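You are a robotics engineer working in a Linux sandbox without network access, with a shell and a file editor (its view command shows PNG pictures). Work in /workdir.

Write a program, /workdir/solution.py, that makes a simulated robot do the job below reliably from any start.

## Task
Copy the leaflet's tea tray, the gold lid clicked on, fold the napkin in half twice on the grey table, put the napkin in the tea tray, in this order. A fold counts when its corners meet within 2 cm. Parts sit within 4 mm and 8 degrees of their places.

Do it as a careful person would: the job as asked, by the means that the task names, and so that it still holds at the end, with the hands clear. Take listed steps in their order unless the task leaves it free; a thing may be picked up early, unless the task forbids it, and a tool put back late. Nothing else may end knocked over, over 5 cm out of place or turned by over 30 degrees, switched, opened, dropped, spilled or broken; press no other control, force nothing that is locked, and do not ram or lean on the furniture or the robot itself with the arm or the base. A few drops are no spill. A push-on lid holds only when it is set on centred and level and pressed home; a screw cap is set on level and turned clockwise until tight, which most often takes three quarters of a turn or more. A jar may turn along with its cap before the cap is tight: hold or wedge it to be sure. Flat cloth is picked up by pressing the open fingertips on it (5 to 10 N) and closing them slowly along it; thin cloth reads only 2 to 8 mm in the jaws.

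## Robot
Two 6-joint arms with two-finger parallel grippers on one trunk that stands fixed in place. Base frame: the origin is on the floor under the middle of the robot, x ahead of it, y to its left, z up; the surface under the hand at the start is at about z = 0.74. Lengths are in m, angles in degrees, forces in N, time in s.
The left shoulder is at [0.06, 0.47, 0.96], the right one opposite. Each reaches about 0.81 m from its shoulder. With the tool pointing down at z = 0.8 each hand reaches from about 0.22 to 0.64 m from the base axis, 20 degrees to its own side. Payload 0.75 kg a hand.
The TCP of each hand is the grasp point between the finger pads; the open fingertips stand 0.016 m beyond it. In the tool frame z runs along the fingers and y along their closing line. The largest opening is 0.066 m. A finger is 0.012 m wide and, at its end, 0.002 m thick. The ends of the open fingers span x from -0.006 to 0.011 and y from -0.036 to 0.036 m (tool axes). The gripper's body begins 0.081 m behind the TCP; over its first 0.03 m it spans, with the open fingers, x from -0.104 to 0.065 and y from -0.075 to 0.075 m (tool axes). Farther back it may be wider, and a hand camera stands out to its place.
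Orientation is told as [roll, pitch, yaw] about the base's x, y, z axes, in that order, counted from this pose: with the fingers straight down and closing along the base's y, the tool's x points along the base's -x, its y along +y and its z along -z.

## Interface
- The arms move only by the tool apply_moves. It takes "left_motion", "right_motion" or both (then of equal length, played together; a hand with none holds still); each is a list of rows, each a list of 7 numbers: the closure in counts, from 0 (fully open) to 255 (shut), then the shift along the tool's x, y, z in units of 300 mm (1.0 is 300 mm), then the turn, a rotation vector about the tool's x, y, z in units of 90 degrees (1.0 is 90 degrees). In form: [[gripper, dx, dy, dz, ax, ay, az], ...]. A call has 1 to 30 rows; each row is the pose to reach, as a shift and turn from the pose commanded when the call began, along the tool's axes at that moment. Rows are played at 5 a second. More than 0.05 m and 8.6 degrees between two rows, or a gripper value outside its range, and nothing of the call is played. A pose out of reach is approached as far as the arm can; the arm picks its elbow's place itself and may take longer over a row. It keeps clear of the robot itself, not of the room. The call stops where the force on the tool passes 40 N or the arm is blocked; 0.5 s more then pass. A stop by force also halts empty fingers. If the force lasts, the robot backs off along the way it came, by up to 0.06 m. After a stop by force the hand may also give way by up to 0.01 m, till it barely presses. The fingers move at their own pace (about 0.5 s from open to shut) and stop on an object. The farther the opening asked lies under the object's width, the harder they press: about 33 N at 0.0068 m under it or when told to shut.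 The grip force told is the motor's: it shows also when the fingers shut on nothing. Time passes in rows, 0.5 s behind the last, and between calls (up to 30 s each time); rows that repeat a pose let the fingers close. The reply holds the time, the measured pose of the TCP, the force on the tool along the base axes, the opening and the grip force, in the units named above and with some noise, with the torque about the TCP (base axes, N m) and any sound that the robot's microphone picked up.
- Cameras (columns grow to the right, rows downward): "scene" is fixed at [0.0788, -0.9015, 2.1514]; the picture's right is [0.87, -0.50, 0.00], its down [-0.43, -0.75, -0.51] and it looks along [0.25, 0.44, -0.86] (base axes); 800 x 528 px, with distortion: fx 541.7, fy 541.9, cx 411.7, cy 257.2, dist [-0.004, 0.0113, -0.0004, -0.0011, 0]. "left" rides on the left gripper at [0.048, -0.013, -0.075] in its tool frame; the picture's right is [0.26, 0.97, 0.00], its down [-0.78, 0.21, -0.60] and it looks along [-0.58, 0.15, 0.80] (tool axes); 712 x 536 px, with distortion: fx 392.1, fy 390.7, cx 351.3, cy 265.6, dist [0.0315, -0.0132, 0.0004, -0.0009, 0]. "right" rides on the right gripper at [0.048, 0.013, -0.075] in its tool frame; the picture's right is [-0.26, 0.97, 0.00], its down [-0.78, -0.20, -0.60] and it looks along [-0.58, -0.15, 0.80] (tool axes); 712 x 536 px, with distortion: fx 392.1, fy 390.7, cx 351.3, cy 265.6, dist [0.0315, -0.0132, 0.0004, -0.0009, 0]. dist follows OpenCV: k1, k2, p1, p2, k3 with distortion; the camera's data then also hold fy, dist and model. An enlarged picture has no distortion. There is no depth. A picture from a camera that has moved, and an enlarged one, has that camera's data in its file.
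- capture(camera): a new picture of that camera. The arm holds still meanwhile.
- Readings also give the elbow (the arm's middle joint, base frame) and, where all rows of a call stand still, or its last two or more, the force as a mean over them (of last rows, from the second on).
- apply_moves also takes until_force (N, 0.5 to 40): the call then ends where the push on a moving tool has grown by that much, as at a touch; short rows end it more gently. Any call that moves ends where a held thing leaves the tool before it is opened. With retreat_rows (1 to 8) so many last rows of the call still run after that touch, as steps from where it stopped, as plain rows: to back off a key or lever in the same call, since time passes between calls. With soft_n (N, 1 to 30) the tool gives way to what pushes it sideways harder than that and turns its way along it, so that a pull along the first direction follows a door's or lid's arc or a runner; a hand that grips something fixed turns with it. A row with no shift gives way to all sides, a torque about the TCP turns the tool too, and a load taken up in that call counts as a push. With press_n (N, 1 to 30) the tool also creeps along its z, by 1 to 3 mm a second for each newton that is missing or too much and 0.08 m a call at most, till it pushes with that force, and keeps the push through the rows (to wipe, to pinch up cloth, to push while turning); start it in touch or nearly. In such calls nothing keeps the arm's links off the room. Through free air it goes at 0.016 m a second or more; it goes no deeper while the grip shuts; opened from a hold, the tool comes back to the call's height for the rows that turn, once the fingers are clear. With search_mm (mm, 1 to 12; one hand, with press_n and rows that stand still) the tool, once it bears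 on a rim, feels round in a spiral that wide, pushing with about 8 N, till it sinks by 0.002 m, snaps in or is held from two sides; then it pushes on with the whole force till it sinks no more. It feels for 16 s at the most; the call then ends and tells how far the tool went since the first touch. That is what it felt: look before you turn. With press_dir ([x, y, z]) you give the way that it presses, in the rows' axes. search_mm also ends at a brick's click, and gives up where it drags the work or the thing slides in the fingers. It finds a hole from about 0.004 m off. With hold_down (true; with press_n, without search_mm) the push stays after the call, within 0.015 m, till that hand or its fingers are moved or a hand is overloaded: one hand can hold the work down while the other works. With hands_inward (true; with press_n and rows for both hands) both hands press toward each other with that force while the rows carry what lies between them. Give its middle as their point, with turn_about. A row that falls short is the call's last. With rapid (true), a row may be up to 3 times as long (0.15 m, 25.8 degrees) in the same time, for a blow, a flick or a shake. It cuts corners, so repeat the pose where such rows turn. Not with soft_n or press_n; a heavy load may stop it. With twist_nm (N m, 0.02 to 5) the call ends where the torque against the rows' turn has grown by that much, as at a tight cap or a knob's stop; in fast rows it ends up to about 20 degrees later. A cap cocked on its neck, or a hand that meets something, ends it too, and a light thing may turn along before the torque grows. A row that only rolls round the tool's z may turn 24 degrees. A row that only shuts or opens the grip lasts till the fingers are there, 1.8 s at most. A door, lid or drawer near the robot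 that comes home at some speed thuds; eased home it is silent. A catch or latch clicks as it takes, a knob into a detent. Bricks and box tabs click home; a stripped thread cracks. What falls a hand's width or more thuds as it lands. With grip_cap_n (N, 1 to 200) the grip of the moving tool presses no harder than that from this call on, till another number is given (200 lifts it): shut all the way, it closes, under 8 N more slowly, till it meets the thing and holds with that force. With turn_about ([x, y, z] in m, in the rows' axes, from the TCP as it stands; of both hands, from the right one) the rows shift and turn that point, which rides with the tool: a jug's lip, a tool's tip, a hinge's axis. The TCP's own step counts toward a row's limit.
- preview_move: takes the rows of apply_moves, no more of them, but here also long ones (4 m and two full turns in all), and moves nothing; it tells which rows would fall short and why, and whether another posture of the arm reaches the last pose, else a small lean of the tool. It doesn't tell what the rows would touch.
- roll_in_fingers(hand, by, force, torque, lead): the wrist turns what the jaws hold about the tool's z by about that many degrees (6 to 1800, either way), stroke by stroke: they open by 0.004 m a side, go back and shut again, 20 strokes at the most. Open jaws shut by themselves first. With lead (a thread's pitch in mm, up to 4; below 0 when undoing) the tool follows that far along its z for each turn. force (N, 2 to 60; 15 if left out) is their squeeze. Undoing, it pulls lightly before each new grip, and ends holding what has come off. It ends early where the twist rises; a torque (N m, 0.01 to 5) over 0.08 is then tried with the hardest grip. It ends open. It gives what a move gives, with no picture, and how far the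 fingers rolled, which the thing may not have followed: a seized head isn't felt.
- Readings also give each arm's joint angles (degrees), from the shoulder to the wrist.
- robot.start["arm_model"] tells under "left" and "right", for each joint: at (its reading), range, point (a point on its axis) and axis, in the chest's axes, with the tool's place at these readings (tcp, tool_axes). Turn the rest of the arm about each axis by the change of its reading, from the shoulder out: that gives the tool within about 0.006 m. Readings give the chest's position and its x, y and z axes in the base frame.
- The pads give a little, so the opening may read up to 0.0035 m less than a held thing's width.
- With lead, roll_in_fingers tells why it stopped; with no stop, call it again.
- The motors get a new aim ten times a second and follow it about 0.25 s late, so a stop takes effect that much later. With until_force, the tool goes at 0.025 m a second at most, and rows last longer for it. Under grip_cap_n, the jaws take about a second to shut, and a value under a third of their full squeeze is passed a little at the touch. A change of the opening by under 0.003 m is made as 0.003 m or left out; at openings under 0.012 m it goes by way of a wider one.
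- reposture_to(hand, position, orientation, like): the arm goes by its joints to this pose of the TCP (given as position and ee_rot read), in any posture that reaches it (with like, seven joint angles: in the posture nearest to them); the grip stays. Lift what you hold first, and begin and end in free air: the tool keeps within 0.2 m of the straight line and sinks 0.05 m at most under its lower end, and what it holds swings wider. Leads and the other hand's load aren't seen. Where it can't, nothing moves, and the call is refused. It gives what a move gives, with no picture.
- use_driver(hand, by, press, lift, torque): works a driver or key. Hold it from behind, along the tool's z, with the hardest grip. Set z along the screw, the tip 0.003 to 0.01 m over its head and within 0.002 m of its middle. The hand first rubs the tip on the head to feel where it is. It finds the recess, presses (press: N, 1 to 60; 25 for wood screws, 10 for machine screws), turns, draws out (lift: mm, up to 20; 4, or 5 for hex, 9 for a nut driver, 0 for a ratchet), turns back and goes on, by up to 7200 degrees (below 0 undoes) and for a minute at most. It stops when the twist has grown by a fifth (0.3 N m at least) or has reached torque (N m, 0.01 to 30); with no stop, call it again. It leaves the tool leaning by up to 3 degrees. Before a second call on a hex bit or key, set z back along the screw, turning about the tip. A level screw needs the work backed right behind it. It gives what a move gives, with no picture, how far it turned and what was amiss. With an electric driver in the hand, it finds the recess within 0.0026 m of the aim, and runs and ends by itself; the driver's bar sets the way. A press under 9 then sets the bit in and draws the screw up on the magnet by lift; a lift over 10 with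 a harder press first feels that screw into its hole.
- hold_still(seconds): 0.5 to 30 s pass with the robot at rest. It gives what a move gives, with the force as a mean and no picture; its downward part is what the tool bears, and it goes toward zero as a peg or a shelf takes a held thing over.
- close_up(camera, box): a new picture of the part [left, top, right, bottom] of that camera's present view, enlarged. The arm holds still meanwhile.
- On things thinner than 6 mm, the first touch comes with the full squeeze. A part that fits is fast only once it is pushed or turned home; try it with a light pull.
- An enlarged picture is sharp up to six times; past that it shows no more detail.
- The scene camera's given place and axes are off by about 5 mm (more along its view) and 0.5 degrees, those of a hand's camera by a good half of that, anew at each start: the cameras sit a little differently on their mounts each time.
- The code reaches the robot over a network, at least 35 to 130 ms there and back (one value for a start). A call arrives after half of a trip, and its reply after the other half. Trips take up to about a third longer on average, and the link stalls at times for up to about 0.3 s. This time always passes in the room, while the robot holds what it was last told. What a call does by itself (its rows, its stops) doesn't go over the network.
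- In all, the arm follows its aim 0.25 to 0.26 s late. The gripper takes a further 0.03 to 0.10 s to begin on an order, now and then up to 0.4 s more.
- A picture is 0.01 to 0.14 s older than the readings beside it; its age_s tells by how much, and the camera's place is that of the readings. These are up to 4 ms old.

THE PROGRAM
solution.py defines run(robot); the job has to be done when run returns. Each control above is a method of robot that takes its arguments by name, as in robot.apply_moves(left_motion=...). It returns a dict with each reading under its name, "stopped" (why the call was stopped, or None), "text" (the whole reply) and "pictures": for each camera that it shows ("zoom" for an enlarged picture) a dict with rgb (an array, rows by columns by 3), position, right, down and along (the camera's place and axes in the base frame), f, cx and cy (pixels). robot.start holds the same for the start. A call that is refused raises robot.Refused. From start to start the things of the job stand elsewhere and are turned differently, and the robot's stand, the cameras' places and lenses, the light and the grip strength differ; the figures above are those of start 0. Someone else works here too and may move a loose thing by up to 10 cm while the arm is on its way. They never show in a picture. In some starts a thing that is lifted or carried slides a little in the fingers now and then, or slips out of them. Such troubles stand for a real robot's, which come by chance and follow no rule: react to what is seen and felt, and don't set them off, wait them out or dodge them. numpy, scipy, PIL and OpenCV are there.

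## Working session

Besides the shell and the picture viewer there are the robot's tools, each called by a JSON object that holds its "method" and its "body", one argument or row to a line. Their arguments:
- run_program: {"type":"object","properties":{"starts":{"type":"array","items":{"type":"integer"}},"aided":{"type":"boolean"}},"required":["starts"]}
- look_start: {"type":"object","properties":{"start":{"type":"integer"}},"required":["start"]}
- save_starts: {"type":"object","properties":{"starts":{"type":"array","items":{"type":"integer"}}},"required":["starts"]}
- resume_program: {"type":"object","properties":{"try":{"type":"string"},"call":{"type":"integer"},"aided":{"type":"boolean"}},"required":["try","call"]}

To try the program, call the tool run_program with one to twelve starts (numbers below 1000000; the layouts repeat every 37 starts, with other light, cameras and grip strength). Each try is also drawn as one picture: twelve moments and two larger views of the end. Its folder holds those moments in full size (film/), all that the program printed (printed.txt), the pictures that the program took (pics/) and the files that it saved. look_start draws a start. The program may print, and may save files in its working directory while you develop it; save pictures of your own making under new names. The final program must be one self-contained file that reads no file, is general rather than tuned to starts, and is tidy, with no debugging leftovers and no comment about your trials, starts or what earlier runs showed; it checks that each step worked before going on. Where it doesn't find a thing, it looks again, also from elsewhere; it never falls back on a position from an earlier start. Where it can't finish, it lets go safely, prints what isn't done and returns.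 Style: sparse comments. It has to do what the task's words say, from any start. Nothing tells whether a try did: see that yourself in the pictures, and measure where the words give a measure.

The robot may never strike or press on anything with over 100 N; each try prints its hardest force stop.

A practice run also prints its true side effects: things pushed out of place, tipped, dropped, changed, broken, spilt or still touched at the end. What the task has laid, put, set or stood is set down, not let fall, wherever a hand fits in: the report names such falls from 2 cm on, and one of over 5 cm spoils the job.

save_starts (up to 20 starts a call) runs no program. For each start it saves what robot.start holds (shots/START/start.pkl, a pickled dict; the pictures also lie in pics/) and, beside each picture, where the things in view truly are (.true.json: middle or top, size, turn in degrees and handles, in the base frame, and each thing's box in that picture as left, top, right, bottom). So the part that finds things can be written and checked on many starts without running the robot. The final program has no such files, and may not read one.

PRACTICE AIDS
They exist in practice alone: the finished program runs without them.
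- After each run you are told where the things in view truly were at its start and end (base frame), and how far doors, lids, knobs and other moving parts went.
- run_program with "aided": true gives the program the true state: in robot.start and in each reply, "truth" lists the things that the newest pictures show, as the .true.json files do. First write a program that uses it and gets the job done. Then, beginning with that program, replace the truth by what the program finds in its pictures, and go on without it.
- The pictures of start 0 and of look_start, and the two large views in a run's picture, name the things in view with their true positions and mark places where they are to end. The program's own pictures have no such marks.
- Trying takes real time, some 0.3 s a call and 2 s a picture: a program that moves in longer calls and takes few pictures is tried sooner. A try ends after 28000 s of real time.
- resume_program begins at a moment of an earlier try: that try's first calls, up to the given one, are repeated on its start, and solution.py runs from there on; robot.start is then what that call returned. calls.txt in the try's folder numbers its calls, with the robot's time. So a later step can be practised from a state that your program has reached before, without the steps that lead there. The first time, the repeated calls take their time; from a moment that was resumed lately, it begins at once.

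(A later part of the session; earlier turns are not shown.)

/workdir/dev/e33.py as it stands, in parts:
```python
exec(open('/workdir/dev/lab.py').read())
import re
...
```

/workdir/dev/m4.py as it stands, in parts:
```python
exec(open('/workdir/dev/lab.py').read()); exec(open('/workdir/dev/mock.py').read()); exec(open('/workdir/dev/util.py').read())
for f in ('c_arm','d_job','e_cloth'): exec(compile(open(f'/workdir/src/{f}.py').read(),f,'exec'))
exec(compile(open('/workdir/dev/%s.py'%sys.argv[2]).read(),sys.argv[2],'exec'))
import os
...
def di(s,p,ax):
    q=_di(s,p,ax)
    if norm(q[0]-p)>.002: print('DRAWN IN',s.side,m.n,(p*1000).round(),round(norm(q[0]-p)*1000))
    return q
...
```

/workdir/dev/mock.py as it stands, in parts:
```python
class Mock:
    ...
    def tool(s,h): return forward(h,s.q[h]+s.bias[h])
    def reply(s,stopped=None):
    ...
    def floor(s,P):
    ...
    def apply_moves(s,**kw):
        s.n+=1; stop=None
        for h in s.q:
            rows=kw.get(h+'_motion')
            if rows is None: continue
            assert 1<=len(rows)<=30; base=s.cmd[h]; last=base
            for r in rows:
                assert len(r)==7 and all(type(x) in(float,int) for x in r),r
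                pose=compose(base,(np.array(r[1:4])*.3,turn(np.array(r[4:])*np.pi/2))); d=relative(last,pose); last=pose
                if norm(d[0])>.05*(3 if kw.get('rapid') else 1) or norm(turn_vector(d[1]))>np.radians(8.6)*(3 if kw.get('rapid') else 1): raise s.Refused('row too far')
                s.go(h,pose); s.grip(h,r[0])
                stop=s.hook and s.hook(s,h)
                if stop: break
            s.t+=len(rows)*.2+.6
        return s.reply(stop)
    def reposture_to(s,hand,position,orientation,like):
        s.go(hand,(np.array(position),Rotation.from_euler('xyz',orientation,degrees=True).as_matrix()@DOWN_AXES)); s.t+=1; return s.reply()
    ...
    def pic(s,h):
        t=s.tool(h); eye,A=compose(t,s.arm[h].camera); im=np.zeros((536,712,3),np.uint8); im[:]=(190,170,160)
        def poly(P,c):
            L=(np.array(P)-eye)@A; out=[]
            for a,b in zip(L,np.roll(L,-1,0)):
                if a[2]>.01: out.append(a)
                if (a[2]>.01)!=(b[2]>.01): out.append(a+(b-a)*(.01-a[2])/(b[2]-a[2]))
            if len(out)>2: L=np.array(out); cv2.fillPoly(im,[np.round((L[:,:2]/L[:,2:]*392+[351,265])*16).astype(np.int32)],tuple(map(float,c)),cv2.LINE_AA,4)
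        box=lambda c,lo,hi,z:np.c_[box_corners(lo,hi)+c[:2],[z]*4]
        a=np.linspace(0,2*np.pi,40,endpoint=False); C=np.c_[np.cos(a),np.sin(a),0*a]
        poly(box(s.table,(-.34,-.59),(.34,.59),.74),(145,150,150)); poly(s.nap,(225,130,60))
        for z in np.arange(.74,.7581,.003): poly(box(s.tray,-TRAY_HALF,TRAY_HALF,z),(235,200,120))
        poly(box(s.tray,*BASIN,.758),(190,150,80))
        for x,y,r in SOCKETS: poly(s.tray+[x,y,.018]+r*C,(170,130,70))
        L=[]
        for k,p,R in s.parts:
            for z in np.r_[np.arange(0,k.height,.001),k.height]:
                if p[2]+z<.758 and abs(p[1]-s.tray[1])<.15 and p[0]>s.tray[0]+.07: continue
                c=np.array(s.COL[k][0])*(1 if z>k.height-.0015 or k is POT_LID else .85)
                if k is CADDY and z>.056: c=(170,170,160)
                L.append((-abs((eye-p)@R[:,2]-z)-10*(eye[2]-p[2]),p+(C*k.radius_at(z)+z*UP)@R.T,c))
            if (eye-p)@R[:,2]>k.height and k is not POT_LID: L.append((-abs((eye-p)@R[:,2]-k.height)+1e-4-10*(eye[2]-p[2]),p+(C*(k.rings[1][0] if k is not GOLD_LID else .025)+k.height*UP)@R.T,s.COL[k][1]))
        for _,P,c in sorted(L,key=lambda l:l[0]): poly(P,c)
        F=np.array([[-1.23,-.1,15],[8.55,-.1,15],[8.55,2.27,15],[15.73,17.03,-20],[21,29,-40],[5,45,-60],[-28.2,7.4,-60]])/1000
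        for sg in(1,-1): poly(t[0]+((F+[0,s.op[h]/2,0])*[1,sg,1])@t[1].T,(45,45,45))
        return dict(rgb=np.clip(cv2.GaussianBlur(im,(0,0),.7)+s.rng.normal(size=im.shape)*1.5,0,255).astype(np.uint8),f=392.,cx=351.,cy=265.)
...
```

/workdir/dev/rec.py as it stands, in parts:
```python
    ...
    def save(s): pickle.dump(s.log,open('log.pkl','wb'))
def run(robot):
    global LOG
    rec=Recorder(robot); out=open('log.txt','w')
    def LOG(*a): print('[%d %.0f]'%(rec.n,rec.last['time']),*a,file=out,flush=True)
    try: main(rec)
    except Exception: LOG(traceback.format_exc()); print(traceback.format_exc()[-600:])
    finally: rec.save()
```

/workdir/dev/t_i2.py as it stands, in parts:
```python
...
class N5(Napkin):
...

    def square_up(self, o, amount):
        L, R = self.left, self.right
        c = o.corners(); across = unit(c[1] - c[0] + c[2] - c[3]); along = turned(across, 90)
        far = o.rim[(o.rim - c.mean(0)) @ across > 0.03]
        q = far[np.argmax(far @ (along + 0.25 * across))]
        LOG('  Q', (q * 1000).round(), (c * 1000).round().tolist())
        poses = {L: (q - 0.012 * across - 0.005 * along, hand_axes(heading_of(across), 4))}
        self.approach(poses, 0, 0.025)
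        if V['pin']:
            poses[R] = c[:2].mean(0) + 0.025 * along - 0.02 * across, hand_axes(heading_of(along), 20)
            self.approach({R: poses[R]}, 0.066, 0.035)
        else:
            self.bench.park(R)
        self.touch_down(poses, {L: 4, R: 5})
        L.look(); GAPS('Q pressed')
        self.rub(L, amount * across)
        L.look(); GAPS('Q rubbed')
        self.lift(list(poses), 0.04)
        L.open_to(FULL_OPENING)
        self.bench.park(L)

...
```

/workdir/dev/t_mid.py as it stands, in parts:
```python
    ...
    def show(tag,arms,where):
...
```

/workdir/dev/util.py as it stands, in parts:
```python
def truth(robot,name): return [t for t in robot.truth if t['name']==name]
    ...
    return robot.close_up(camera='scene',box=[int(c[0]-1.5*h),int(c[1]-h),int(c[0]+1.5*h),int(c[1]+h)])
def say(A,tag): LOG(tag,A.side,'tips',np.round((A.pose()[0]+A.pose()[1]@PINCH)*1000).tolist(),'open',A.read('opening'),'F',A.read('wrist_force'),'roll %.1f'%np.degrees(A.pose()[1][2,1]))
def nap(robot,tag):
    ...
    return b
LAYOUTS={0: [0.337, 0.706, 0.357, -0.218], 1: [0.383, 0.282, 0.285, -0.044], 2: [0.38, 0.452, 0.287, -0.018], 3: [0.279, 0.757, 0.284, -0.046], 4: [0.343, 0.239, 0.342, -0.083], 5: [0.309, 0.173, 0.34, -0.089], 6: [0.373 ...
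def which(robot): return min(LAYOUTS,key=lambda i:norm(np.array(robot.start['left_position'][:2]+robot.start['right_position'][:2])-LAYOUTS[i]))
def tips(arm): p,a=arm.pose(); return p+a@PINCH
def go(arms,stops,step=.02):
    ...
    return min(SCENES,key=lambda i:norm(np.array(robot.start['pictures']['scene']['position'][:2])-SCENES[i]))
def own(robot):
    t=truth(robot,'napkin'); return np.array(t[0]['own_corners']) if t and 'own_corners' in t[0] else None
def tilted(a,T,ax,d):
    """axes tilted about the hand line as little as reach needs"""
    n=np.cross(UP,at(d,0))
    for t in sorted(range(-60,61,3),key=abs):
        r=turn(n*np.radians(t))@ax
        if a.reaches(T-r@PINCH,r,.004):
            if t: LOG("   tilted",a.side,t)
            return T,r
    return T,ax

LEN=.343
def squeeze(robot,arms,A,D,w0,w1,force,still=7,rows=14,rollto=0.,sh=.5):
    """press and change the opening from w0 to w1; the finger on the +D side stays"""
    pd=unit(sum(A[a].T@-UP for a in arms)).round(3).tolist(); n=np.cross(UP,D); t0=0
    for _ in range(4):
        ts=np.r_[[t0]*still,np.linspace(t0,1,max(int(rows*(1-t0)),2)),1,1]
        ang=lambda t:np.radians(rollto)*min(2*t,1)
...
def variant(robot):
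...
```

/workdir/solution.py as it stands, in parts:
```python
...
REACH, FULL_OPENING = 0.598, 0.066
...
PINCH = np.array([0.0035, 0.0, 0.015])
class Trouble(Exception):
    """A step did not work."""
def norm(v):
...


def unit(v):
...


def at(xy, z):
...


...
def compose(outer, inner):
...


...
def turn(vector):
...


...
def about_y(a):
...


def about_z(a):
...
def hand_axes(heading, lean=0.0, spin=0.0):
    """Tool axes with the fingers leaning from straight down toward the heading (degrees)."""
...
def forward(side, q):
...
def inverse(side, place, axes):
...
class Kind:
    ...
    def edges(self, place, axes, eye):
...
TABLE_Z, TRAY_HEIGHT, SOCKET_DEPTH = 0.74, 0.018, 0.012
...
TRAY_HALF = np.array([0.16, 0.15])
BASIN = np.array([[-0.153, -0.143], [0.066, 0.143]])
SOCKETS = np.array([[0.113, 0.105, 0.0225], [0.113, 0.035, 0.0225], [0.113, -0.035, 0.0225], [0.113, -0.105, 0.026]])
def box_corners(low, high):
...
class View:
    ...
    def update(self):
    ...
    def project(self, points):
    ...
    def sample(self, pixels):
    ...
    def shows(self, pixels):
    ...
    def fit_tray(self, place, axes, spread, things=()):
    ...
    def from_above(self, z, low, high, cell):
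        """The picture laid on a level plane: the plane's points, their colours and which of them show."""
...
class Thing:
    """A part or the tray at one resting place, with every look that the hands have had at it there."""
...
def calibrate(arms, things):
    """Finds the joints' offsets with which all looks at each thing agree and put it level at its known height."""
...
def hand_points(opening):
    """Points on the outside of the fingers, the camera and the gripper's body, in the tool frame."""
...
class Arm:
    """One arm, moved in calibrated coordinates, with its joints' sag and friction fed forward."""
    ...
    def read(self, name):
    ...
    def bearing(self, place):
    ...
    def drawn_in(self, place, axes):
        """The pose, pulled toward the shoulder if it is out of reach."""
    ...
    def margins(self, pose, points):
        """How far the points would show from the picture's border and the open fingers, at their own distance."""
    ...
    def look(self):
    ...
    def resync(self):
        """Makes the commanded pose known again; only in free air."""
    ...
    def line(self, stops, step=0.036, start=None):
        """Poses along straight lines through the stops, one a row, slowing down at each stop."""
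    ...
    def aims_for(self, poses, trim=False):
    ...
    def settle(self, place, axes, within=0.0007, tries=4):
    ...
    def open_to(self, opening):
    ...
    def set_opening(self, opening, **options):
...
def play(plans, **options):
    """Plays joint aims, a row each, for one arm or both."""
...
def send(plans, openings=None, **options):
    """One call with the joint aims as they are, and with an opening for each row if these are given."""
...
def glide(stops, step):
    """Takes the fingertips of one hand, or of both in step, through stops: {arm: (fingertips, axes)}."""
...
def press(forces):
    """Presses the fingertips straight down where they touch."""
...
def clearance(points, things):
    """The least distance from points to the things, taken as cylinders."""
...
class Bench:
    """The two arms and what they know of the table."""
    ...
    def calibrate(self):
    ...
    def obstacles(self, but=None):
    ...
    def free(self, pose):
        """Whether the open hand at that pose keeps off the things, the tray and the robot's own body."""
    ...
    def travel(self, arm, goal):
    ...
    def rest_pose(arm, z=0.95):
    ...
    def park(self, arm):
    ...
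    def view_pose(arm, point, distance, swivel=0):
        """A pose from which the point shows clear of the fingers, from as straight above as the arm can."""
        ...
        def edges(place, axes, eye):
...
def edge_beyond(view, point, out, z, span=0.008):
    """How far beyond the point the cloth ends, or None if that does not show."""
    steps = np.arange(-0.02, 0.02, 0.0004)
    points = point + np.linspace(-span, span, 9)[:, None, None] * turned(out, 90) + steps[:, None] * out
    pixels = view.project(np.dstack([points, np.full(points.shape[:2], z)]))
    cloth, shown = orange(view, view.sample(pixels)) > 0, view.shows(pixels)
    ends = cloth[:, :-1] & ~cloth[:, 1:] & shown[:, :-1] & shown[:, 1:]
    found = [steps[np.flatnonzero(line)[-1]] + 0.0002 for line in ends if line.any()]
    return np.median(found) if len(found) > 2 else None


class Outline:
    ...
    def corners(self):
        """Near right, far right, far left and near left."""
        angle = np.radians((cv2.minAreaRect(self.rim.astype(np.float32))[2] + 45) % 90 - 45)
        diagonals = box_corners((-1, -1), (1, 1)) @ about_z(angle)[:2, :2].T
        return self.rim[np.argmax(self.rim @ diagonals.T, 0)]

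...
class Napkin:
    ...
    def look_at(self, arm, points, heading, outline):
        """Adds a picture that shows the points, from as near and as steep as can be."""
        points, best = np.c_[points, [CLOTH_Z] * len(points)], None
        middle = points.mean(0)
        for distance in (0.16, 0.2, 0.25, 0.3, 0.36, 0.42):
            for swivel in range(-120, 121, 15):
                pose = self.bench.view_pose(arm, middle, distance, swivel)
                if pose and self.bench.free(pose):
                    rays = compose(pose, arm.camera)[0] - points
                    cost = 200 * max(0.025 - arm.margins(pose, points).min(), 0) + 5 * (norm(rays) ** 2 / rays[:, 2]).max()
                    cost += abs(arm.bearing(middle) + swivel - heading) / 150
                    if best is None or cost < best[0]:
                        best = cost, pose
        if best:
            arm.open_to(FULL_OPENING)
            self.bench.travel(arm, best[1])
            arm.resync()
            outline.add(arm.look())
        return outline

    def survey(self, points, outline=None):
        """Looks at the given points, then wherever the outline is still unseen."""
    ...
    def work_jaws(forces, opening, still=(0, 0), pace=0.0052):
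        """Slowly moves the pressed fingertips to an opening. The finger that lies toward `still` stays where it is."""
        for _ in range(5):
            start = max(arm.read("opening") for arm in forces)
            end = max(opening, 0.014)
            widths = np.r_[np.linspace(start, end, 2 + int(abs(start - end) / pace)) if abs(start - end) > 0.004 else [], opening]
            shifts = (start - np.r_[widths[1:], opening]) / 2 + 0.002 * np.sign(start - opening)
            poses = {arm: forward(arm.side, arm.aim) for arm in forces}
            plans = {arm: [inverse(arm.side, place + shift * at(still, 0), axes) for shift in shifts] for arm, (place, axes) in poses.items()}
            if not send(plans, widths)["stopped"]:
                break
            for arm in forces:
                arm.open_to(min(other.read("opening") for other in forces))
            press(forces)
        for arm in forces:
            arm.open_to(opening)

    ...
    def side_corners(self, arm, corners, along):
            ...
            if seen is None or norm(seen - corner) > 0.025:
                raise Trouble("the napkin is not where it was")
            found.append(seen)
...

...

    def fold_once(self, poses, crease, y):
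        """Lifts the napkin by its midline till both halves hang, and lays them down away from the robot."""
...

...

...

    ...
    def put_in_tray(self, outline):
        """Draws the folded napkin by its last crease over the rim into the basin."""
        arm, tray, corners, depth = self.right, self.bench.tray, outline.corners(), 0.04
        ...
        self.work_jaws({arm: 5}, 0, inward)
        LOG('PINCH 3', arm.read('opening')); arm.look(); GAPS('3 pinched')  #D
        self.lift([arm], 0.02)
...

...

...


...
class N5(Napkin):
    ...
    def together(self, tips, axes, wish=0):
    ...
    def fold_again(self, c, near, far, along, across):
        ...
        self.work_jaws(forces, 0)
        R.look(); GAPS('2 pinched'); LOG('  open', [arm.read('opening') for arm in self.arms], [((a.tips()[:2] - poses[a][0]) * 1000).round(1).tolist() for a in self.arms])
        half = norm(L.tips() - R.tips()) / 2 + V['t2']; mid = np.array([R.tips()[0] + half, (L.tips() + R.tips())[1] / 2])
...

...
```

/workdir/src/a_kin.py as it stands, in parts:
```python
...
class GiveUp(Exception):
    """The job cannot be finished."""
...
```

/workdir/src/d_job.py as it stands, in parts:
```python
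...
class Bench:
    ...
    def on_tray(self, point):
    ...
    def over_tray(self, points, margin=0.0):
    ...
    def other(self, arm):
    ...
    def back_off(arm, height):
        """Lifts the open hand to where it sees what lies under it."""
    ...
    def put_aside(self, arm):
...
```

```bash
cd /workdir; cat > src/e_cloth.py <<'E'


CLOTH_Z, CELL, SIDE = TABLE_Z + 0.002, 0.002, 0.343
CLOTH_AREA = (0.12, -0.72), (0.82, 0.42)
RIDGE_OPENING = 0.053
X, Y = np.eye(2)


def turned(vector, degrees):
    return about_z(np.radians(degrees))[:2, :2] @ vector


def heading_of(vector):
    return np.degrees(np.arctan2(vector[1], vector[0]))


def rolled(axes, degrees):
    return turn(np.radians([degrees, 0, 0])) @ axes


def orange(view, colours, redder=0.1):
    tones = np.log((colours + 5) / (view.arm.grey + 5))
    return (tones[..., 0] - tones[..., 2] > 0.5) & (tones[..., 0] - tones[..., 1] > redder) & (colours[..., 0] > 30)


def edge_beyond(view, point, out, z, span=0.008):
    """How far beyond the point the cloth ends, or None if that does not show."""
    steps = np.arange(-0.02, 0.02, 0.0004)
    points = point + np.linspace(-span, span, 9)[:, None, None] * turned(out, 90) + steps[:, None] * out
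    pixels = view.project(np.dstack([points, np.full(points.shape[:2], z)]))
    cloth, shown = orange(view, view.sample(pixels)), view.shows(pixels)
    ends = cloth[:, :-1] & ~cloth[:, 1:] & shown[:, :-1] & shown[:, 1:]
    found = [steps[np.flatnonzero(line)[-1]] + 0.0002 for line in ends if line.any()]
    return np.median(found) if len(found) > 2 else None


def cloth_before_fingers(view, offsets):
    """How far the cloth reaches out from the fingertips toward the camera, at offsets along their closing line."""
    place, axes = view.tool
    steps, tip = np.arange(-0.006, 0.025, 0.0004), place + axes @ [0.0086, 0, 0.015]
    points = tip + np.multiply.outer(offsets, at(unit(axes[:2, 1]), 0))[:, None] + steps[:, None] * at(unit(axes[:2, 0]), 0)
    colours = view.sample(view.project(points))
    return np.where(orange(view, colours) & (colours[..., 0] > 45), steps, steps[0]).max(1)


def attempt(step, tries=4):
    for _ in range(tries - 1):
        try:
            return step()
        except Trouble as trouble:
            print(trouble)
    return step()


class Outline:
    """The napkin's outline on the table or in the tray, gathered from pictures."""

    def __init__(self, bench, in_tray=False):
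        self.bench, self.in_tray, self.votes = bench, in_tray, 0
        self.rim, self.unseen = np.zeros((0, 2)), np.zeros((0, 2))

    def add(self, view):
        z = CLOTH_Z + 0.008 * self.in_tray
        points, colours, shown = view.from_above(z, *CLOTH_AREA, CELL)
        rays = unit(view.eye - points)
        slopes = rays / rays[..., 2:]
        if self.in_tray:
            cloth = orange(view, colours, 0.33) & self.bench.over_tray(points, 0.04)
        else:
            cloth = orange(view, colours) & ~self.bench.over_tray(points, 0.004) & ~self.bench.over_tray(points + TRAY_HEIGHT * slopes, 0.004)
        for thing in self.bench.obstacles():
            offsets, flat = (thing.place - points)[..., :2], slopes[..., :2]
            heights = np.clip((offsets * flat).sum(2) / (norm(flat) ** 2 + 1e-9), 0, thing.place[2] + thing.kind.height - z)
            shown &= norm(offsets - flat * heights[..., None]) > thing.kind.radius + 0.004
        shown &= rays[..., 2] > 0.5
        self.votes = self.votes + np.where(cloth, 1, -1) * shown * (rays[..., 2] / norm(view.eye - points)) ** 3
        blobs = cv2.morphologyEx((self.votes > 0).astype(np.uint8), cv2.MORPH_OPEN, np.ones((3, 3)))
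        contours = cv2.findContours(blobs, cv2.RETR_EXTERNAL, cv2.CHAIN_APPROX_NONE)[0]
        contours = [c for c in contours if points[c[:, 0, 1], c[:, 0, 0], 0].min() < 0.62 and len(c) > 30]
        if contours:
            columns, rows = max(contours, key=cv2.contourArea)[:, 0].T
            self.rim = points[rows, columns, :2]
            self.unseen = self.rim[cv2.dilate((self.votes == 0).astype(np.uint8), np.ones((5, 5)))[rows, columns] > 0]

    def box(self):
        """The axes of the smallest rectangle around it, the first one roughly ahead, and its size along them."""
        axes = about_z(np.radians((cv2.minAreaRect(self.rim.astype(np.float32))[2] + 45) % 90 - 45))[:2, :2]
        return axes, np.ptp(self.rim @ axes, axis=0)

    def corners(self):
        """Near right, far right, far left and near left."""
        return self.rim[np.argmax(self.rim @ self.box()[0] @ box_corners((-1, -1), (1, 1)).T, 0)]

    def corner_near(self, corner, middle):
        near = self.rim[norm(self.rim - corner) < 0.04]
        found = near[np.argmax(near @ (corner - middle))] if len(near) else None
        return None if found is None or np.any(norm(self.unseen - found) < 0.008) else found


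class Napkin:
    """Folds the napkin and lays it in the tray. Each fold is made by lifting the cloth at its midline till both halves
    hang, and laying them down together."""

    def __init__(self, bench):
        self.bench, self.arms, self.left, self.right = bench, bench.arms, bench.left, bench.right
        self.floor = {arm: CLOTH_Z for arm in self.arms}
        self.middle = self.crease = self.outline = None

    def look_at(self, arm, points, heading, outline):
        """Adds a picture that shows the points, from as near and as steep as can be."""
        points, best = np.c_[points, [CLOTH_Z] * len(points)], None
        middle = points.mean(0)
        for distance in (0.16, 0.2, 0.25, 0.3, 0.36, 0.42):
            for swivel in range(-120, 121, 15):
                pose = self.bench.view_pose(arm, middle, distance, swivel)
                if pose and self.bench.free(pose):
                    rays = compose(pose, arm.camera)[0] - points
                    cost = 200 * max(0.025 - arm.margins(pose, points).min(), 0) + 5 * (norm(rays) ** 2 / rays[:, 2]).max()
                    cost += abs(arm.bearing(middle) + swivel - heading) / 150
                    if best is None or cost < best[0]:
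                        best = cost, pose
        if best:
            arm.open_to(FULL_OPENING)
            self.bench.travel(arm, best[1])
            arm.resync()
            outline.add(arm.look())
        return outline

    def complete(self, outline, looks=8):
        """Looks wherever the outline is still unseen."""
        guesses = [(0.4, 0.1), (0.4, -0.1), (0.55, 0.0), (0.3, 0.0), (0.45, 0.25), (0.5, -0.2), (0.3, 0.2), (0.6, 0.15)]
        for swivel, guess in zip([0, 0, 30, -30, 50, -50, 15, -15][:looks], guesses):
            if len(outline.rim) and len(outline.unseen) < 6:
                break
            near = (norm(outline.unseen[:, None] - outline.unseen) < 0.08).sum(1)
            point = at(outline.unseen[np.argmax(near)] if len(near) else guess, CLOTH_Z)
            arm = self.left if point[1] > 0.03 else self.right
            self.bench.park(self.bench.other(arm))
            arm.open_to(FULL_OPENING)
            poses = (self.bench.view_pose(arm, point, distance, angle) for distance in (0.36, 0.25) for angle in (swivel, 0))
            self.bench.travel(arm, next((pose for pose in poses if pose and self.bench.free(pose)), self.bench.rest_pose(arm)))
            outline.add(arm.look())
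        if not len(outline.rim):
            raise GiveUp("the napkin was not found")
        return outline

    def find(self):
        self.bench.napkin = self.complete(Outline(self.bench), 5).corners()
        self.middle = self.bench.napkin.mean(0)
        LOG('napkin', (self.bench.napkin * 1000).round().tolist())

    def above(self, poses, height):
        return {arm: (at(point, self.floor[arm] + height), axes) for arm, (point, axes) in poses.items()}

    def approach(self, poses, opening, height):
        for arm, (tips, axes) in self.above(poses, height).items():
            arm.open_to(opening)
            self.bench.travel(arm, (tips - axes @ PINCH, axes))
            arm.resync()

    def edge_shift(self, arm, point, out, within):
        """How far outward of the expected point the hovering hand sees the cloth's edge."""
        shift = edge_beyond(arm.look(), point, out, self.floor[arm], 0.016)
        LOG('  edge', arm.side, shift and round(shift * 1000, 1))
        if shift is None or abs(shift) > within:
            raise Trouble("the napkin is not where it was")
        return shift

    def touch_down(self, poses, forces):
        glide([self.above(poses, 0.009)], 0.01)
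        for arm, (tips, axes) in self.above(poses, 0.006).items():
            arm.settle(tips - axes @ PINCH, axes, 0.001, 2)
        glide([self.above(poses, 0.001)], 0.003)
        press({arm: forces[arm] for arm in poses})

    def lift(self, arms, height, shift=(0, 0)):
        glide([self.above({arm: (arm.tips()[:2] + shift, arm.pose()[1]) for arm in arms}, height)], 0.007)
        for arm in arms:
            arm.resync()

    def withdraw(self):
        for arm in self.arms:
            arm.open_to(FULL_OPENING)
            arm.resync()
        glide([{arm: (arm.tips() + [0.02, 0.05 * arm.outward, 0.05], arm.pose()[1]) for arm in self.arms}], 0.025)

    @staticmethod
    def work_jaws(forces, opening, still=(0, 0)):
        """Slowly moves the pressed fingertips to an opening. The finger that lies toward `still` stays where it is."""
        for _ in range(5):
            start, end = max(arm.read("opening") for arm in forces), max(opening, 0.014)
            widths = np.r_[np.linspace(start, end, 2 + int(abs(start - end) / 0.0052)) if abs(start - end) > 0.004 else [], opening]
            shifts = (start - np.r_[widths[1:], opening]) / 2 + 0.003 * np.sign(start - opening)
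            poses = {arm: forward(arm.side, arm.aim) for arm in forces}
            plans = {arm: [inverse(arm.side, place + shift * at(still, 0), axes) for shift in shifts] for arm, (place, axes) in poses.items()}
            stopped = send(plans, widths)["stopped"]
            if not stopped or "reach" in stopped:
                break
            for arm in forces:
                arm.open_to(min(other.read("opening") for other in forces))
            press(forces)
        for arm in forces:
            arm.open_to(opening)

    def undo_pinch(self, forces, why, opening=RIDGE_OPENING, still=(0, 0)):
        press(forces)
        self.work_jaws(forces, opening, still)
        self.lift(list(forces), 0.05)
        raise Trouble(why)

    def lay(self, pose, way, pace):
        """Runs the hands briskly along a way of (ahead, height), so that the hanging cloth trails out flat behind them."""
        for arm in self.arms:
            arm.resync()
        run = np.r_[0, np.cumsum(norm(np.diff(way, axis=0)))]
        marks = np.r_[np.linspace(0, run[-1] - 0.012, 1 + int(np.ceil((run[-1] - 0.012) / pace)))[1:], run[-1] - 0.003, run[-1]]
        stops = [pose(np.interp(mark, run, way[:, 0]), np.interp(mark, run, way[:, 1]), mark / run[-1]) for mark in marks]
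        plans = {arm: arm.aims_for([arm.drawn_in(tips - axes @ PINCH, axes) for tips, axes in (stop[arm] for stop in stops)]) for arm in self.arms}
        if send(plans, rapid=True)["stopped"]:
            glide(stops[-1:], 0.02)

    def side_axes(self, arm, point, heading, lean):
        """Axes leaning toward a heading, by as much more as the reach needs."""
        for more in range(0, 26, 2):
            axes = hand_axes(heading, lean + more)
            if arm.reaches(at(point, CLOTH_Z) - axes @ PINCH, axes, 0.007):
                break
        return axes

    def side_middle(self, arm, corners, heading):
        """The middle of the edge on the hand's side, as that hand sees it from close by."""
        expected = corners[2:] if arm is self.left else corners[:2]
        outline, found = self.look_at(arm, expected, heading, Outline(self.bench)), []
        for corner in expected:
            seen = outline.corner_near(corner, corners.mean(0))
            if seen is None:
                seen = self.look_at(arm, [corner], heading, Outline(self.bench)).corner_near(corner, corners.mean(0))
            if seen is None or norm(seen - corner) > 0.025:
                raise Trouble("the napkin is not where it was")
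            found.append(seen)
        LOG('  corners', arm.side, ((found - expected) * 1000).round().tolist(), round(norm(found[0] - found[1]) * 1000))
        return np.mean(found, 0)

    def pinch_flat(self):
        """Pinches up the flat napkin's midline at its left and right edges."""
        corners = self.complete(Outline(self.bench)).corners()
        along, poses = unit(corners[1] + corners[2] - corners[0] - corners[3]), {}
        outs = {arm: arm.outward * turned(along, 90) for arm in self.arms}
        for arm in self.arms:
            self.bench.park(arm)
        for arm, out in outs.items():
            point = self.side_middle(arm, corners, heading_of(-out)) - 0.015 * out
            poses[arm] = point, self.side_axes(arm, point, heading_of(-out), 14)
        self.approach(poses, RIDGE_OPENING, 0.03)
        for arm, out in outs.items():
            self.edge_shift(arm, poses[arm][0] + 0.015 * out, out, 0.009)
        forces = dict.fromkeys(self.arms, 7)
        self.touch_down(poses, forces)
        self.work_jaws(forces, 0)
        LOG('PINCH 1', [arm.read('opening') for arm in self.arms], [np.round(arm.tips() * 1000).tolist() for arm in self.arms])
        if min(arm.read("opening") for arm in self.arms) < 0.0006:
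            self.undo_pinch(forces, "the napkin's midline was not caught")
        for arm, (_, axes) in poses.items():
            self.floor[arm] = arm.tips()[2] - 0.001 - 0.005 * abs(axes[2, 0])
        return min(corners[:, 0].min(), self.bench.tray.place[0] - TRAY_HALF[0])

    def fold_once(self):
        near = max(0.275, attempt(self.pinch_flat) - 0.008)
        half = norm(self.left.tips() - self.right.tips()) / 2 + 0.0015
        self.middle = np.array([near + SIDE / 4, 0.05])

        def pose(ahead, height, share=0.0):
            tilt = about_y(np.radians(8 * max(2 * share - 1, 0)))
            return {arm: arm.tilted(at(self.middle + [ahead - 0.131, arm.outward * half], self.floor[arm] + height),
                                    tilt @ hand_axes(-90 * arm.outward, 14), -X) for arm in self.arms}

        self.lift(self.arms, 0.02)
        glide([{arm: arm.tilted(at(arm.tips(), TABLE_Z + 0.187), arm.pose()[1], X) for arm in self.arms}], 0.012)
        glide([pose(0, 0.185), pose(0, 0.165)], 0.012)
        self.lay(pose, np.array([(0, 0.165), (0.085, 0.151), (0.125, 0.122), (0.17, 0.072), (0.215, 0.014)]), 0.04)
        send({arm: [arm.aim] for arm in self.arms}, [0.018])
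        glide([pose(0.239, 0.018, 1), pose(0.243, 0.04)], 0.008)
        self.withdraw()
        self.bench.park(self.left)

    def see_strip(self):
        """The middles of the once folded napkin's open edge and crease, and the direction of its length."""
        outline = Outline(self.bench)
        self.bench.park(self.left)
        self.look_at(self.right, self.middle + box_corners((-0.086, -0.172), (0.086, -0.02)), 30, outline)
        self.bench.park(self.right)
        self.look_at(self.left, self.middle + box_corners((-0.086, -0.02), (0.086, 0.172)), 0, outline)
        corners = self.complete(outline).corners()
        self.middle, along = corners.mean(0), unit(corners[2] + corners[3] - corners[0] - corners[1])
        depths, lengths = (outline.rim - self.middle) @ turned(along, -90), (outline.rim - self.middle) @ along
        size = outline.box()[1]
        LOG('  strip', (size * 1000).round(), round(heading_of(along)), (self.middle * 1000).round()); GAPS('FOLD 1')
        if size[0] > SIDE / 2 + 0.06 or abs(size[1] - SIDE) > 0.06:
            raise GiveUp("the first fold went wrong")
        middles = []
        for side in (-1, 1):
            edge = np.median(depths[(abs(lengths) < 0.03) & (depths * side > 0)])
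            ends = lengths[abs(depths - edge + side * 0.028) < 0.008]
            middles.append(self.middle + edge * turned(along, -90) + (ends.max() + ends.min()) / 2 * along)
        LOG('  skew', round((middles[1] - middles[0]) @ along * 1000, 1))
        return *middles, along

    def pinch_strip(self):
        """Pinches up the strip's midline at the crease, and so near the open edge that the fingers drag both layers."""
        left, right = self.arms
        near, far, along = self.see_strip()
        across, forces = turned(along, -90), {left: 9, right: 7}
        poses = {left: (far - V['li'] * across + V['dl'] * along, hand_axes(heading_of(across), 6)),
                 right: (near + (V['in'] + 0.0022) * across + V['dr'] * along, hand_axes(heading_of(across) + 2, 40))}
        self.approach(poses, RIDGE_OPENING, 0.025)
        shift, touching = self.edge_shift(right, near, -across, 0.012), self.arms
        for again in (True, True, False):
            poses[right] = poses[right][0] - shift * across, poses[right][1]
            self.touch_down({arm: poses[arm] for arm in touching}, forces)
            insets = cloth_before_fingers(right.look(), np.array([-1, 1]) * (right.read("opening") / 2 - 0.003))
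            LOG('  inset', (insets * 1000).round(1))
            shift, touching = np.clip(insets.mean() - V['in'] - 0.0005, -0.004, 0.004), [right]
            if not again or abs(shift) < 0.0016:
                break
            self.lift(touching, 0.012)
        LOG('  pressed', [((a.tips()[:2] - poses[a][0]) * 1000).round(1).tolist() for a in self.arms])
        self.work_jaws(forces, 0)
        reaches = cloth_before_fingers(right.look(), np.array([-12, 12, -3, -1.5, 0, 1.5, 3]) / 1000)
        GAPS('2 pinched'); LOG('  notch', (reaches * 1000).round(), [arm.read('opening') for arm in self.arms], [((a.tips()[:2] - poses[a][0]) * 1000).round(1).tolist() for a in self.arms])
        if V.pop('force_undo', 0): self.undo_pinch(forces, "forced")  #D
        if reaches[:2].min() - reaches[2:].min() < 0.004 or min(arm.read("opening") for arm in self.arms) < 0.0006:
            self.undo_pinch(forces, "the fingers did not catch both layers")

    def fold_again(self):
        attempt(self.pinch_strip, 5)
        left, right = self.arms
        half = norm(left.tips() - right.tips()) / 2 - 0.001
        x, start, end = right.tips()[0] + half, (left.tips() + right.tips())[1] / 2, 0.02

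        def pose(ahead, height, share=0.0):
            y = end + 0.215 - ahead
            axes = {left: rolled(hand_axes(0, np.interp(y, (0.02, 0.12), (16, 6))), V['lt'] * share), right: rolled(hand_axes(0, 40), V['rt'] * share)}
            return {arm: arm.tilted(np.array([x + arm.outward * half, y, self.floor[arm] + height]), axes[arm], Y) for arm in self.arms}

        self.lift(self.arms, 0.02)
        ahead = end + 0.215 - start
        glide([pose(ahead, 0.05), pose(ahead - 0.01, 0.12), pose(ahead - 0.02, 0.19)], 0.012)
        right.look(); GAPS('2 hang0')  #D
        glide([pose(0, 0.186), pose(0, 0.168)], 0.012)
        self.lay(pose, np.array([(0, 0.168), (0.095, 0.144), (0.132, 0.119), (0.17, 0.072), (0.215, 0.016)]), 0.045)
        glide([pose(0.211, 0.009, 1)], 0.004)
        self.crease, self.middle = (left.tips() + right.tips())[1] / 2, np.array([x, end + 0.07])
        send({arm: [arm.aim] for arm in self.arms}, [0.024])
        glide([pose(0.211, 0.05)], 0.008)
        self.withdraw()
        self.see_square()

    def see_square(self):
        self.bench.park(self.right)
        self.outline = self.complete(self.look_at(self.left, self.middle + box_corners((-0.1, -0.1), (0.1, 0.1)), -50, Outline(self.bench)))
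        self.middle = self.outline.corners().mean(0)
        self.bench.park(self.left)
        LOG('  square', (self.outline.box()[1] * 1000).round(), ((self.outline.corners() - [0, self.crease]) * 1000).round().tolist()); GAPS('FOLD 2')

    def pinch_square(self):
        """Pinches the last crease: the inner finger holds all layers down while the outer one sweeps the crease up to it."""
        arm, rim = self.right, self.outline.rim
        x = self.outline.corners()[:2, 0].mean()
        edge = np.array([x, rim[abs(rim[:, 0] - x) < 0.02, 1].min()])
        opening = V['stand'] + V['gap']
        point = np.array([x, np.clip(self.crease, edge[1], edge[1] + 0.024) + V['stand'] - opening / 2])
        poses, forces = {arm: (point, rolled(self.side_axes(arm, point, 0, 20), 2))}, {arm: V['F']}
        self.approach(poses, opening, 0.05)
        LOG('  crease edge', round((self.crease - edge[1]) * 1000))
        try:
            self.edge_shift(arm, edge, -Y, 0.016)
            self.touch_down(poses, forces)
            self.work_jaws(forces, 0, Y)
            LOG('PINCH 3', arm.read('opening')); arm.look(); GAPS('3 pinched')
            if arm.read("opening") < 0.0006:
                self.undo_pinch(forces, "the folded napkin was not caught", opening, Y)
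        except Trouble:
            self.see_square()
            raise

    def put_in_tray(self):
        """Draws the folded napkin by its last crease over the rim into the basin."""
        attempt(self.pinch_square)
        arm, tray, xs = self.right, self.bench.tray, self.outline.rim[:, 0]
        x = BASIN[:, 0].mean() + 0.004 + np.clip(arm.tips()[0] - (xs.min() + xs.max()) / 2, -0.005, 0.015)

        def pose(y, height, roll):
            return {arm: arm.tilted(self.bench.on_tray([x, y, height]), tray.axes @ rolled(hand_axes(0, 8), roll), Y)}

        self.lift([arm], 0.02)
        self.lift([arm], V['H'] - 0.002, -0.01 * Y)
        before = min(TRAY_HALF[1] + 0.03, arm.tips()[1] - tray.place[1] - 0.05)
        glide([pose(before, V['H'], 5), pose(0.09, V['H'] + 0.003, 5), pose(-0.03, V['H'] - 0.002, 5), pose(-0.07, 0.02, 15)], 0.01)
        arm.look(); GAPS('3 laid')  #D
        arm.set_opening(0.018)
        glide([pose(-0.095, 0.03, 15), pose(-0.105, 0.08, 15)], 0.008)
        self.square_up()

    def see_in_tray(self):
        """The napkin's outline in the tray's frame."""
        tray = self.bench.tray
        basin = tray.place[:2] + box_corners(BASIN[0] + [0, 0.05], BASIN[1]) @ tray.axes[:2, :2].T
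        outline = self.look_at(self.right, basin, 20, Outline(self.bench, True))
        if not len(outline.rim):
            raise GiveUp("the napkin is not in the tray")
        rim = (outline.rim - tray.place[:2]) @ tray.axes[:2, :2]
        LOG('  in tray', ((rim.min(0) - BASIN[0]) * 1000).round(), ((rim.max(0) - BASIN[1]) * 1000).round(), (outline.box()[1] * 1000).round(), len(outline.unseen)); GAPS('IN TRAY')
        return rim

    def square_up(self):
        """Slides the napkin's loose edges against the basin's wall, which evens out the layers."""
        arm, rim = self.right, self.see_in_tray()
        low, high = rim.min(0), rim.max(0)
        start = np.array([low[0] + V['wx'], high[1] - 0.055])
        goal = start + [BASIN[:, 0].mean() - (low[0] + high[0]) / 2, BASIN[1, 1] - high[1] + V['push']]
        self.floor[arm] = TABLE_Z + 0.008
        poses = {arm: (self.bench.on_tray(at(start, 0))[:2], hand_axes(20, 6))}
        self.approach(poses, 0.012, 0.04)
        glide([self.above(poses, 0.012), self.above(poses, 0.003)], 0.008)
        press({arm: 4})
        for _ in range(2):
            (place, axes), shift = forward(arm.side, arm.aim), at((self.bench.on_tray(at(goal, 0)) - arm.tips())[:2], 0)
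            count = 2 + int(norm(shift) / 0.008)
            play({arm: [inverse(arm.side, place + share * shift, axes) for share in np.arange(1, count + 1) / count]})
        self.lift([arm], 0.06)
        self.see_in_tray()
E
cat > src/f_run.py <<'E'


def clear_hands(bench):
    for arm in bench.arms:
        try:
            if arm.held:
                bench.put_aside(arm)
            arm.set_opening(FULL_OPENING)
            if arm.pose()[0][2] < 0.86:
                bench.back_off(arm, 0.06)
            bench.travel(arm, bench.rest_pose(arm))
        except (Trouble, arm.robot.Refused) as trouble:
            print(f"The {arm.side} hand could not be parked: {trouble}")


def run(robot):
    bench = Bench(robot)
    robot.bench = bench  #D
    napkin = Napkin(bench)
    steps = [("laying the tea tray", (bench.survey, napkin.find, bench.lay_tray)), ("the first fold", (napkin.fold_once,)),
             ("the second fold", (napkin.fold_again,)), ("putting the napkin in the tray", (napkin.put_in_tray,))]
    try:
        while steps:
            for action in steps[0][1]:
                action()
            steps.pop(0)
    except (Trouble, GiveUp, robot.Refused) as trouble:
        print(f"Not done: {', '.join(name for name, _ in steps)}, because {trouble}.")
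    clear_hands(bench)
E
cat > dev/mk.sh <<'E'
#!/bin/bash
cd /workdir; (cat src/[a-e]_*.py; sed 's/^def run(robot)/def whole(robot)/' src/f_run.py; cat dev/rec.py dev/util2.py dev/$1.py) > solution.py; python -c "import ast;ast.parse(open('solution.py').read())"
E
python - <<'E'
s=open('/workdir/dev/util.py').read()
import re
keep=s[:s.index('def say(')]
lay=s[s.index('LAYOUTS='):s.index('def tips(arm)')]
sc=s[s.index('SC12='):]
open('/workdir/dev/util2.py','w').write(keep+lay+sc+'''
def own(robot):
    t=truth(robot,'napkin'); return np.array(t[0]['own_corners']) if t and 'own_corners' in t[0] else None
ROBOT=[None]
def GAPS(tag):
    robot=ROBOT[0]; t=truth(robot,'napkin') if robot.truth else None
    if t and 'own_corners' in t[0]:
        k=np.array(t[0]['own_corners'])*1000; LOG(tag,'GAPS',str([(k[j]-k[i]).round().astype(int).tolist() for i,j in((0,3),(1,2),(0,1),(3,2))]).replace(', ',','),'S',int(norm(k[:,None]-k).max()),'top',t[0].get('top_z'))
    else: LOG(tag)
def prepare(robot):
    b=Bench(robot); robot.bench=b; ROBOT[0]=robot; b.survey()
    b.park(b.right)
    b.travel(b.left,b.view_pose(b.left,at((.38,-.12),.74),.33,-10)); v=b.left.look(); f=v.fit_tray(b.tray.place,b.tray.axes,[.012,.012,.006,.02,.02,.03])
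    if f.share>.48 and f.count>80: b.tray.seen(v,f); b.calibrate()
    LOG('left sees tray',round(f.share,2),f.count)
    return b
V=dict(li=.016,dl=.006,dr=.001,F=9,H=.033,lt=10,rt=10,stand=.016,gap=.038,wx=.086,push=.014); V['in']=.0085
''')
E
cat > dev/t_all.py <<'E'
def main(robot):
    ROBOT[0]=robot; whole(robot)
E
cat > dev/t_c.py <<'E'
def main(robot):
    k=variant(robot)
    dl,ins,stand,wx,undo=[(2,8.5,16,86,0),(6,8.5,16,60,0),(10,8.5,16,86,0),(6,7,12,86,0),(2,7,12,60,1),(10,7,12,86,0),(6,8.5,12,60,1),(10,8.5,16,60,0),(6,7,16,86,0),(2,8.5,12,86,0),(10,7,16,60,0),(6,8.5,12,86,0)][k]
    V.update(dl=dl/1000,stand=stand/1000,wx=wx/1000,force_undo=undo); V['in']=ins/1000; LOG('VARIANT',(dl,ins,stand,wx,undo))
    b=prepare(robot); N=Napkin(b)
    N.fold_once(); N.fold_again(); N.put_in_tray()
E
cat > dev/m5.py <<'E'
import os
exec(open('/workdir/dev/lab.py').read()); exec(open('/workdir/dev/mock.py').read()); exec(open('/workdir/dev/util2.py').read())
exec(compile(open('/workdir/src/f_run.py').read().replace('def run(','def whole('),'f_run','exec'))
exec(compile(open('/workdir/dev/%s.py'%sys.argv[2]).read(),sys.argv[2],'exec'))
if 'K' in os.environ: KK=int(os.environ['K'])
m=Mock(int(sys.argv[1])); t0=time.time(); m.truth=None
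def LOG(*a):
    if not (os.environ.get('Q') and str(a[0]).startswith(' ')): print('[%d %.0f]'%(m.n,m.t),*a)
_grip=m.grip
def grip(h,g):
    _grip(h,g)
    if CL[0]: m.op[h]=max(m.op[h],.002)
m.grip=grip; CL=[0]
def rect(c,hx,hy,z=.741): m.nap=np.c_[np.array(c)+box_corners([-hx,-hy],[hx,hy]),[z]*4]
def wrap(name,before=None,after=None):
    f=getattr(Napkin,name)
    def g(s,*a,**k):
        if before: before(s)
        r=f(s,*a,**k)
        if after: after(s)
        return r
    setattr(Napkin,name,g)
wrap('fold_once',lambda s:CL.__setitem__(0,1),lambda s:rect(s.middle,.086,.1715))
wrap('see_square',lambda s:rect([s.middle[0],s.crease+.07],.086,.086))
wrap('square_up',lambda s:(rect(m.tray[:2]+[-.04,0],.086,.086,.75),setattr(m,'in_tray',1)))
_cb=cloth_before_fingers
def cloth_before_fingers(v,o): return _cb(v,o) if len(o)==2 else np.array([9,9,0,0,0,0,0])/1000
_di=Arm.drawn_in
def di(s,p,ax):
    q=_di(s,p,ax)
    if norm(q[0]-p)>.004: print('DRAWN IN',s.side,m.n,(p*1000).round(),round(norm(q[0]-p)*1000))
    return q
Arm.drawn_in=di
def _box(x,y,z,d=.008): return np.stack(np.meshgrid(*[np.linspace(a,b,2+int((b-a)/d)) for a,b in(x,y,z)]),-1).reshape(-1,3)
_body=np.vstack([_box((-.028,.028),(-.075,.075),(-.111,-.075)),_box((-.104,-.02),(-.022,.022),(-.16,-.1)),_box((.03,.065),(-.025,.025),(-.09,-.06)),_box((-.03,.03),(-.035,.035),(-.21,-.11))])
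from scipy.spatial import cKDTree
_go=m.go; low=[1,0]; near=[1,0]
def go2(h,pose):
    _go(h,pose); P=[]
    for k in('left','right'):
        t=m.tool(k); P.append(t[0]+np.vstack([_body,hand_points(m.op[k])[:108]])@t[1].T)
    d=cKDTree(P[0]).query(P[1])[0].min() if norm(P[0].mean(0)-P[1].mean(0))<.35 else 1
    if d<.015 and (m.n!=low[1] or d<low[0]-.004): print('HANDGAP',m.n,round(d*1000)); low[:]=d,m.n
    if CL[0]:
        Q=P[h=='right']; T=[]
        for k,p,R in m.parts: x=Thing(k); x.place=p; T.append(x)
        d=clearance(Q,T)
        if d<.008 and (m.n!=near[1] or d<near[0]-.003): print('PARTGAP',h,m.n,round(d*1000)); near[:]=d,m.n
    if np.degrees(m.q[h][4])<3: print('Q5',h,m.n,np.degrees(m.q[h]).round())
m.go=go2
main(m)
print('real',round(time.time()-t0),'sim',round(m.t),'calls',m.n,[(k.name,((p-m.tray)*1000).round().tolist()) for k,p,R in m.parts] if not os.environ.get('Q') else '')
E
python - <<'E'
s=open('/workdir/dev/mock.py').read()
s=s.replace("        for x,y,r in SOCKETS: poly(","        if getattr(s,'in_tray',0): poly(s.nap,(225,130,60))\n        for x,y,r in SOCKETS: poly(")
s=s.replace("        return s.reply(stop)\n","        r=s.reply(stop); r['heard']='snap'; return r\n")
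open('/workdir/dev/mock.py','w').write(s)
E
mkdir -p /tmp/mock; (K=4 python dev/m5.py 49 t_c > /tmp/a.txt 2>&1 &  python dev/m5.py 18 t_all > /tmp/b.txt 2>&1; wait); cut -c1-170 /tmp/a.txt; grep -v -E "^\[[0-9 ]*\]     (tray|held|over|open)" /tmp/b.txt | cut -c1-170
```

```text
[0 0] VARIANT (2, 7, 12, 60, 1)
[4 8]     tray fit 0.84 269 [-0.2 -0.2 -1.9]
[6 11]     tray fit 0.86 217 [-2.6  0.  -1.4]
[13 21] left sees tray 0.84 446
[23 38]   corners left [[0.0, -2.0], [4.0, 0.0]] 340
[25 41]   corners right [[0.0, 0.0], [2.0, 0.0]] 338
[28 46]   edge left 2.6
[29 46]   edge right 2.6
[35 61] PINCH 1 [0.002, 0.002] [[449.0, 250.0, 741.0], [443.0, -73.0, 741.0]]
[47 108]   strip [174. 342.] 90 [360.  52.]
[47 108] FOLD 1
[47 108]   skew 0.7
[50 116]   edge right -1.8
[56 126]   inset [4.4 3.6]
[62 132]   inset [8.  6.8]
[62 132]   pressed [[-5.4, 5.3], [-3.4, -11.0]]
[64 137] 2 pinched
[64 137]   notch [9. 9. 0. 0. 0. 0. 0.] [0.002, 0.002] [[-9.3, 9.3], [-3.4, -11.0]]
forced
[73 162]   strip [174. 342.] 90 [360.  51.]
[73 162] FOLD 1
[73 162]   skew 0.3
[76 170]   edge right 0.2
[82 180]   inset [4.8 3.6]
[88 186]   inset [8.  7.2]
[88 186]   pressed [[-5.4, 5.3], [-3.4, -11.0]]
[90 191] 2 pinched
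[90 191]   notch [9. 9. 0. 0. 0. 0. 0.] [0.002, 0.002] [[-9.3, 9.2], [-3.4, -11.0]]
[93 203] 2 hang0
[103 239]   square [172. 172.] [[266.0, -16.0], [438.0, -14.0], [434.0, 156.0], [266.0, 154.0]]
[103 239] FOLD 2
[104 243]   crease edge 16
[105 243]   edge right 0.6
[110 251] PINCH 3 0.002
[111 251] 3 pinched
[116 264] 3 laid
[120 270]   in tray [60. 57.] [-21. -57.] [138. 172.] 194
[120 270] IN TRAY
[128 284]   in tray [60. 57.] [-21. -57.] [138. 172.] 194
[128 284] IN TRAY
real 25 sim 284 calls 128 [('cup', [-138.0, 813.0, 0.0]), ('cup', [202.0, 628.0, 0.0]), ('honey pot', [288.0, 591.0, 0.0]), ('pot lid', [-156.0, 678.0, 0.0]), ('caddy', [
[24 39] napkin [[346.0, -216.0], [666.0, -120.0], [590.0, 194.0], [264.0, 122.0]]
[26 42]   take cup left lean 0 off [-2.2 -2.3 -4. ]
[33 52]     set down [-0. -0. -3.] F [0, 0, 0]
[41 64]   take cup right lean 0 off [-3.4 -2.4  0. ]
[52 80]     seated [ 0.  -0.   0.4] F [0, 0, 0]
[57 85]     after cup share 0.87 n 110 off [ 0.1 -0.1  0.2] tilt [0.4 0. ]
[59 87]   take cup left lean 0 off [-2.  -0.8 -1.8]
[66 97]     set down [ 0. -0. -3.] F [0, 0, 0]
[74 109]   take cup right lean 0 off [ 0.1  0.1 -0.1]
[85 125]     seated [ 0.1 -0.1  0.6] F [0, 0, 0]
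[90 129]     after cup share 0.88 n 110 off [ 0.  -0.3  0.8] tilt [0.2 0.3]
[92 133]   take strainer left lean 45 off [ 3.1 -0.3 -1.3]
[99 144]     set down [ 0. -0. -3.] F [0, 0, 0]
[107 156]   take strainer right lean 0 off [ 0.5 -3.7  0.8]
[118 174]     seated [ 0.  -0.1  0.5] F [0, 0, 0]
[123 179]     after strainer share 0.89 n 96 off [-0.  -0.2  1.4] tilt [ 0.2 -0.2]
[125 181]   take honey pot left lean 0 off [-0.9  0.3 -0.9]
[132 192]     set down [ 0.  -0.  -2.4] F [0, 0, 0]
[140 204]   take honey pot right lean 0 off [-0.   0.8 -0.3]
[151 220]     seated [ 0.1 -0.1  0.5] F [0, 0, 0]
[156 225]     after honey pot share 0.87 n 130 off [-0.2 -0.3  1. ] tilt [-0.1 -0.1]
[158 228]   take caddy left lean 0 off [ 0.9 -0.5  0.5]
[165 238]     set down [-0.  -0.1 -2.7] F [0, 0, 0]
[173 251]   take caddy right lean 0 off [-0.1  0.2  1.2]
[184 269]     seated [0.  0.2 0.2] F [0, 0, 0]
[189 274]     after caddy share 0.66 n 152 off [ 0.  -0.1  1.3] tilt [ 0.2 -0.6]
[191 276]   take pot lid left lean 0 off [-0.7  0.9 -0.8]
[198 287]     set down [-0. -0. -3.] F [0, 0, 0]
[206 299]   take pot lid right lean 0 off [ 0.   0.2 -0.8]
[217 316]     seated [ 0.   0.  -0.1] F [0, 0, 0]
[222 321]     after pot lid share 0.72 n 62 off [-0.3 -0.1  0. ] tilt [ 0.4 -0.1]
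[224 323]   take gold lid left lean 0 off [0.5 0.4 1.6]
[231 334]     set down [-0.2 -0.1 -1. ] F [0, 0, 0]
[239 346]   take gold lid right lean 0 off [-0.  -0.7  2.4]
[250 365]     seated [0.1 0.2 2.1] F [0, 0, 0]
[255 370]     after gold lid share 0.81 n 67 off [-0.1  0.1  3.6] tilt [-0.1 -0.5]
[268 395]   corners left [[0.0, 0.0], [2.0, 0.0]] 337
HANDGAP 269 13
[270 399]   corners right [[0.0, 0.0], [2.0, 0.0]] 337
[273 404]   edge left 3.0
[274 404]   edge right 2.6
[280 419] PINCH 1 [0.002, 0.002] [[422.0, 148.0, 740.0], [500.0, -164.0, 740.0]]
[292 467]   strip [172. 342.] 90 [360.  50.]
[292 467] FOLD 1
[292 467]   skew -1.3
[295 475]   edge right -0.2
[301 485]   inset [6.  4.8]
[307 491]   inset [9.6 8.4]
[307 491]   pressed [[-6.2, 5.9], [-3.6, -10.2]]
[309 496] 2 pinched
[309 496]   notch [9. 9. 0. 0. 0. 0. 0.] [0.002, 0.002] [[-9.7, 9.7], [-3.6, -10.3]]
[312 507] 2 hang0
[322 543]   square [172. 172.] [[266.0, -16.0], [436.0, -14.0], [436.0, 154.0], [266.0, 156.0]]
[322 543] FOLD 2
[323 547]   crease edge 16
[324 547]   edge right -0.6
[329 555] PINCH 3 0.002
[330 555] 3 pinched
[335 570] 3 laid
[339 577]   in tray [59. 57.] [-20. -57.] [140. 172.] 192
[339 577] IN TRAY
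[347 591]   in tray [59. 57.] [-20. -57.] [140. 172.] 192
[347 591] IN TRAY
real 52 sim 597 calls 352 [('cup', [113.0, 35.0, 6.0]), ('cup', [113.0, 105.0, 6.0]), ('honey pot', [114.0, -35.0, 6.0]), ('pot lid', [112.0, -36.0, 75.0]), ('caddy', [11
```

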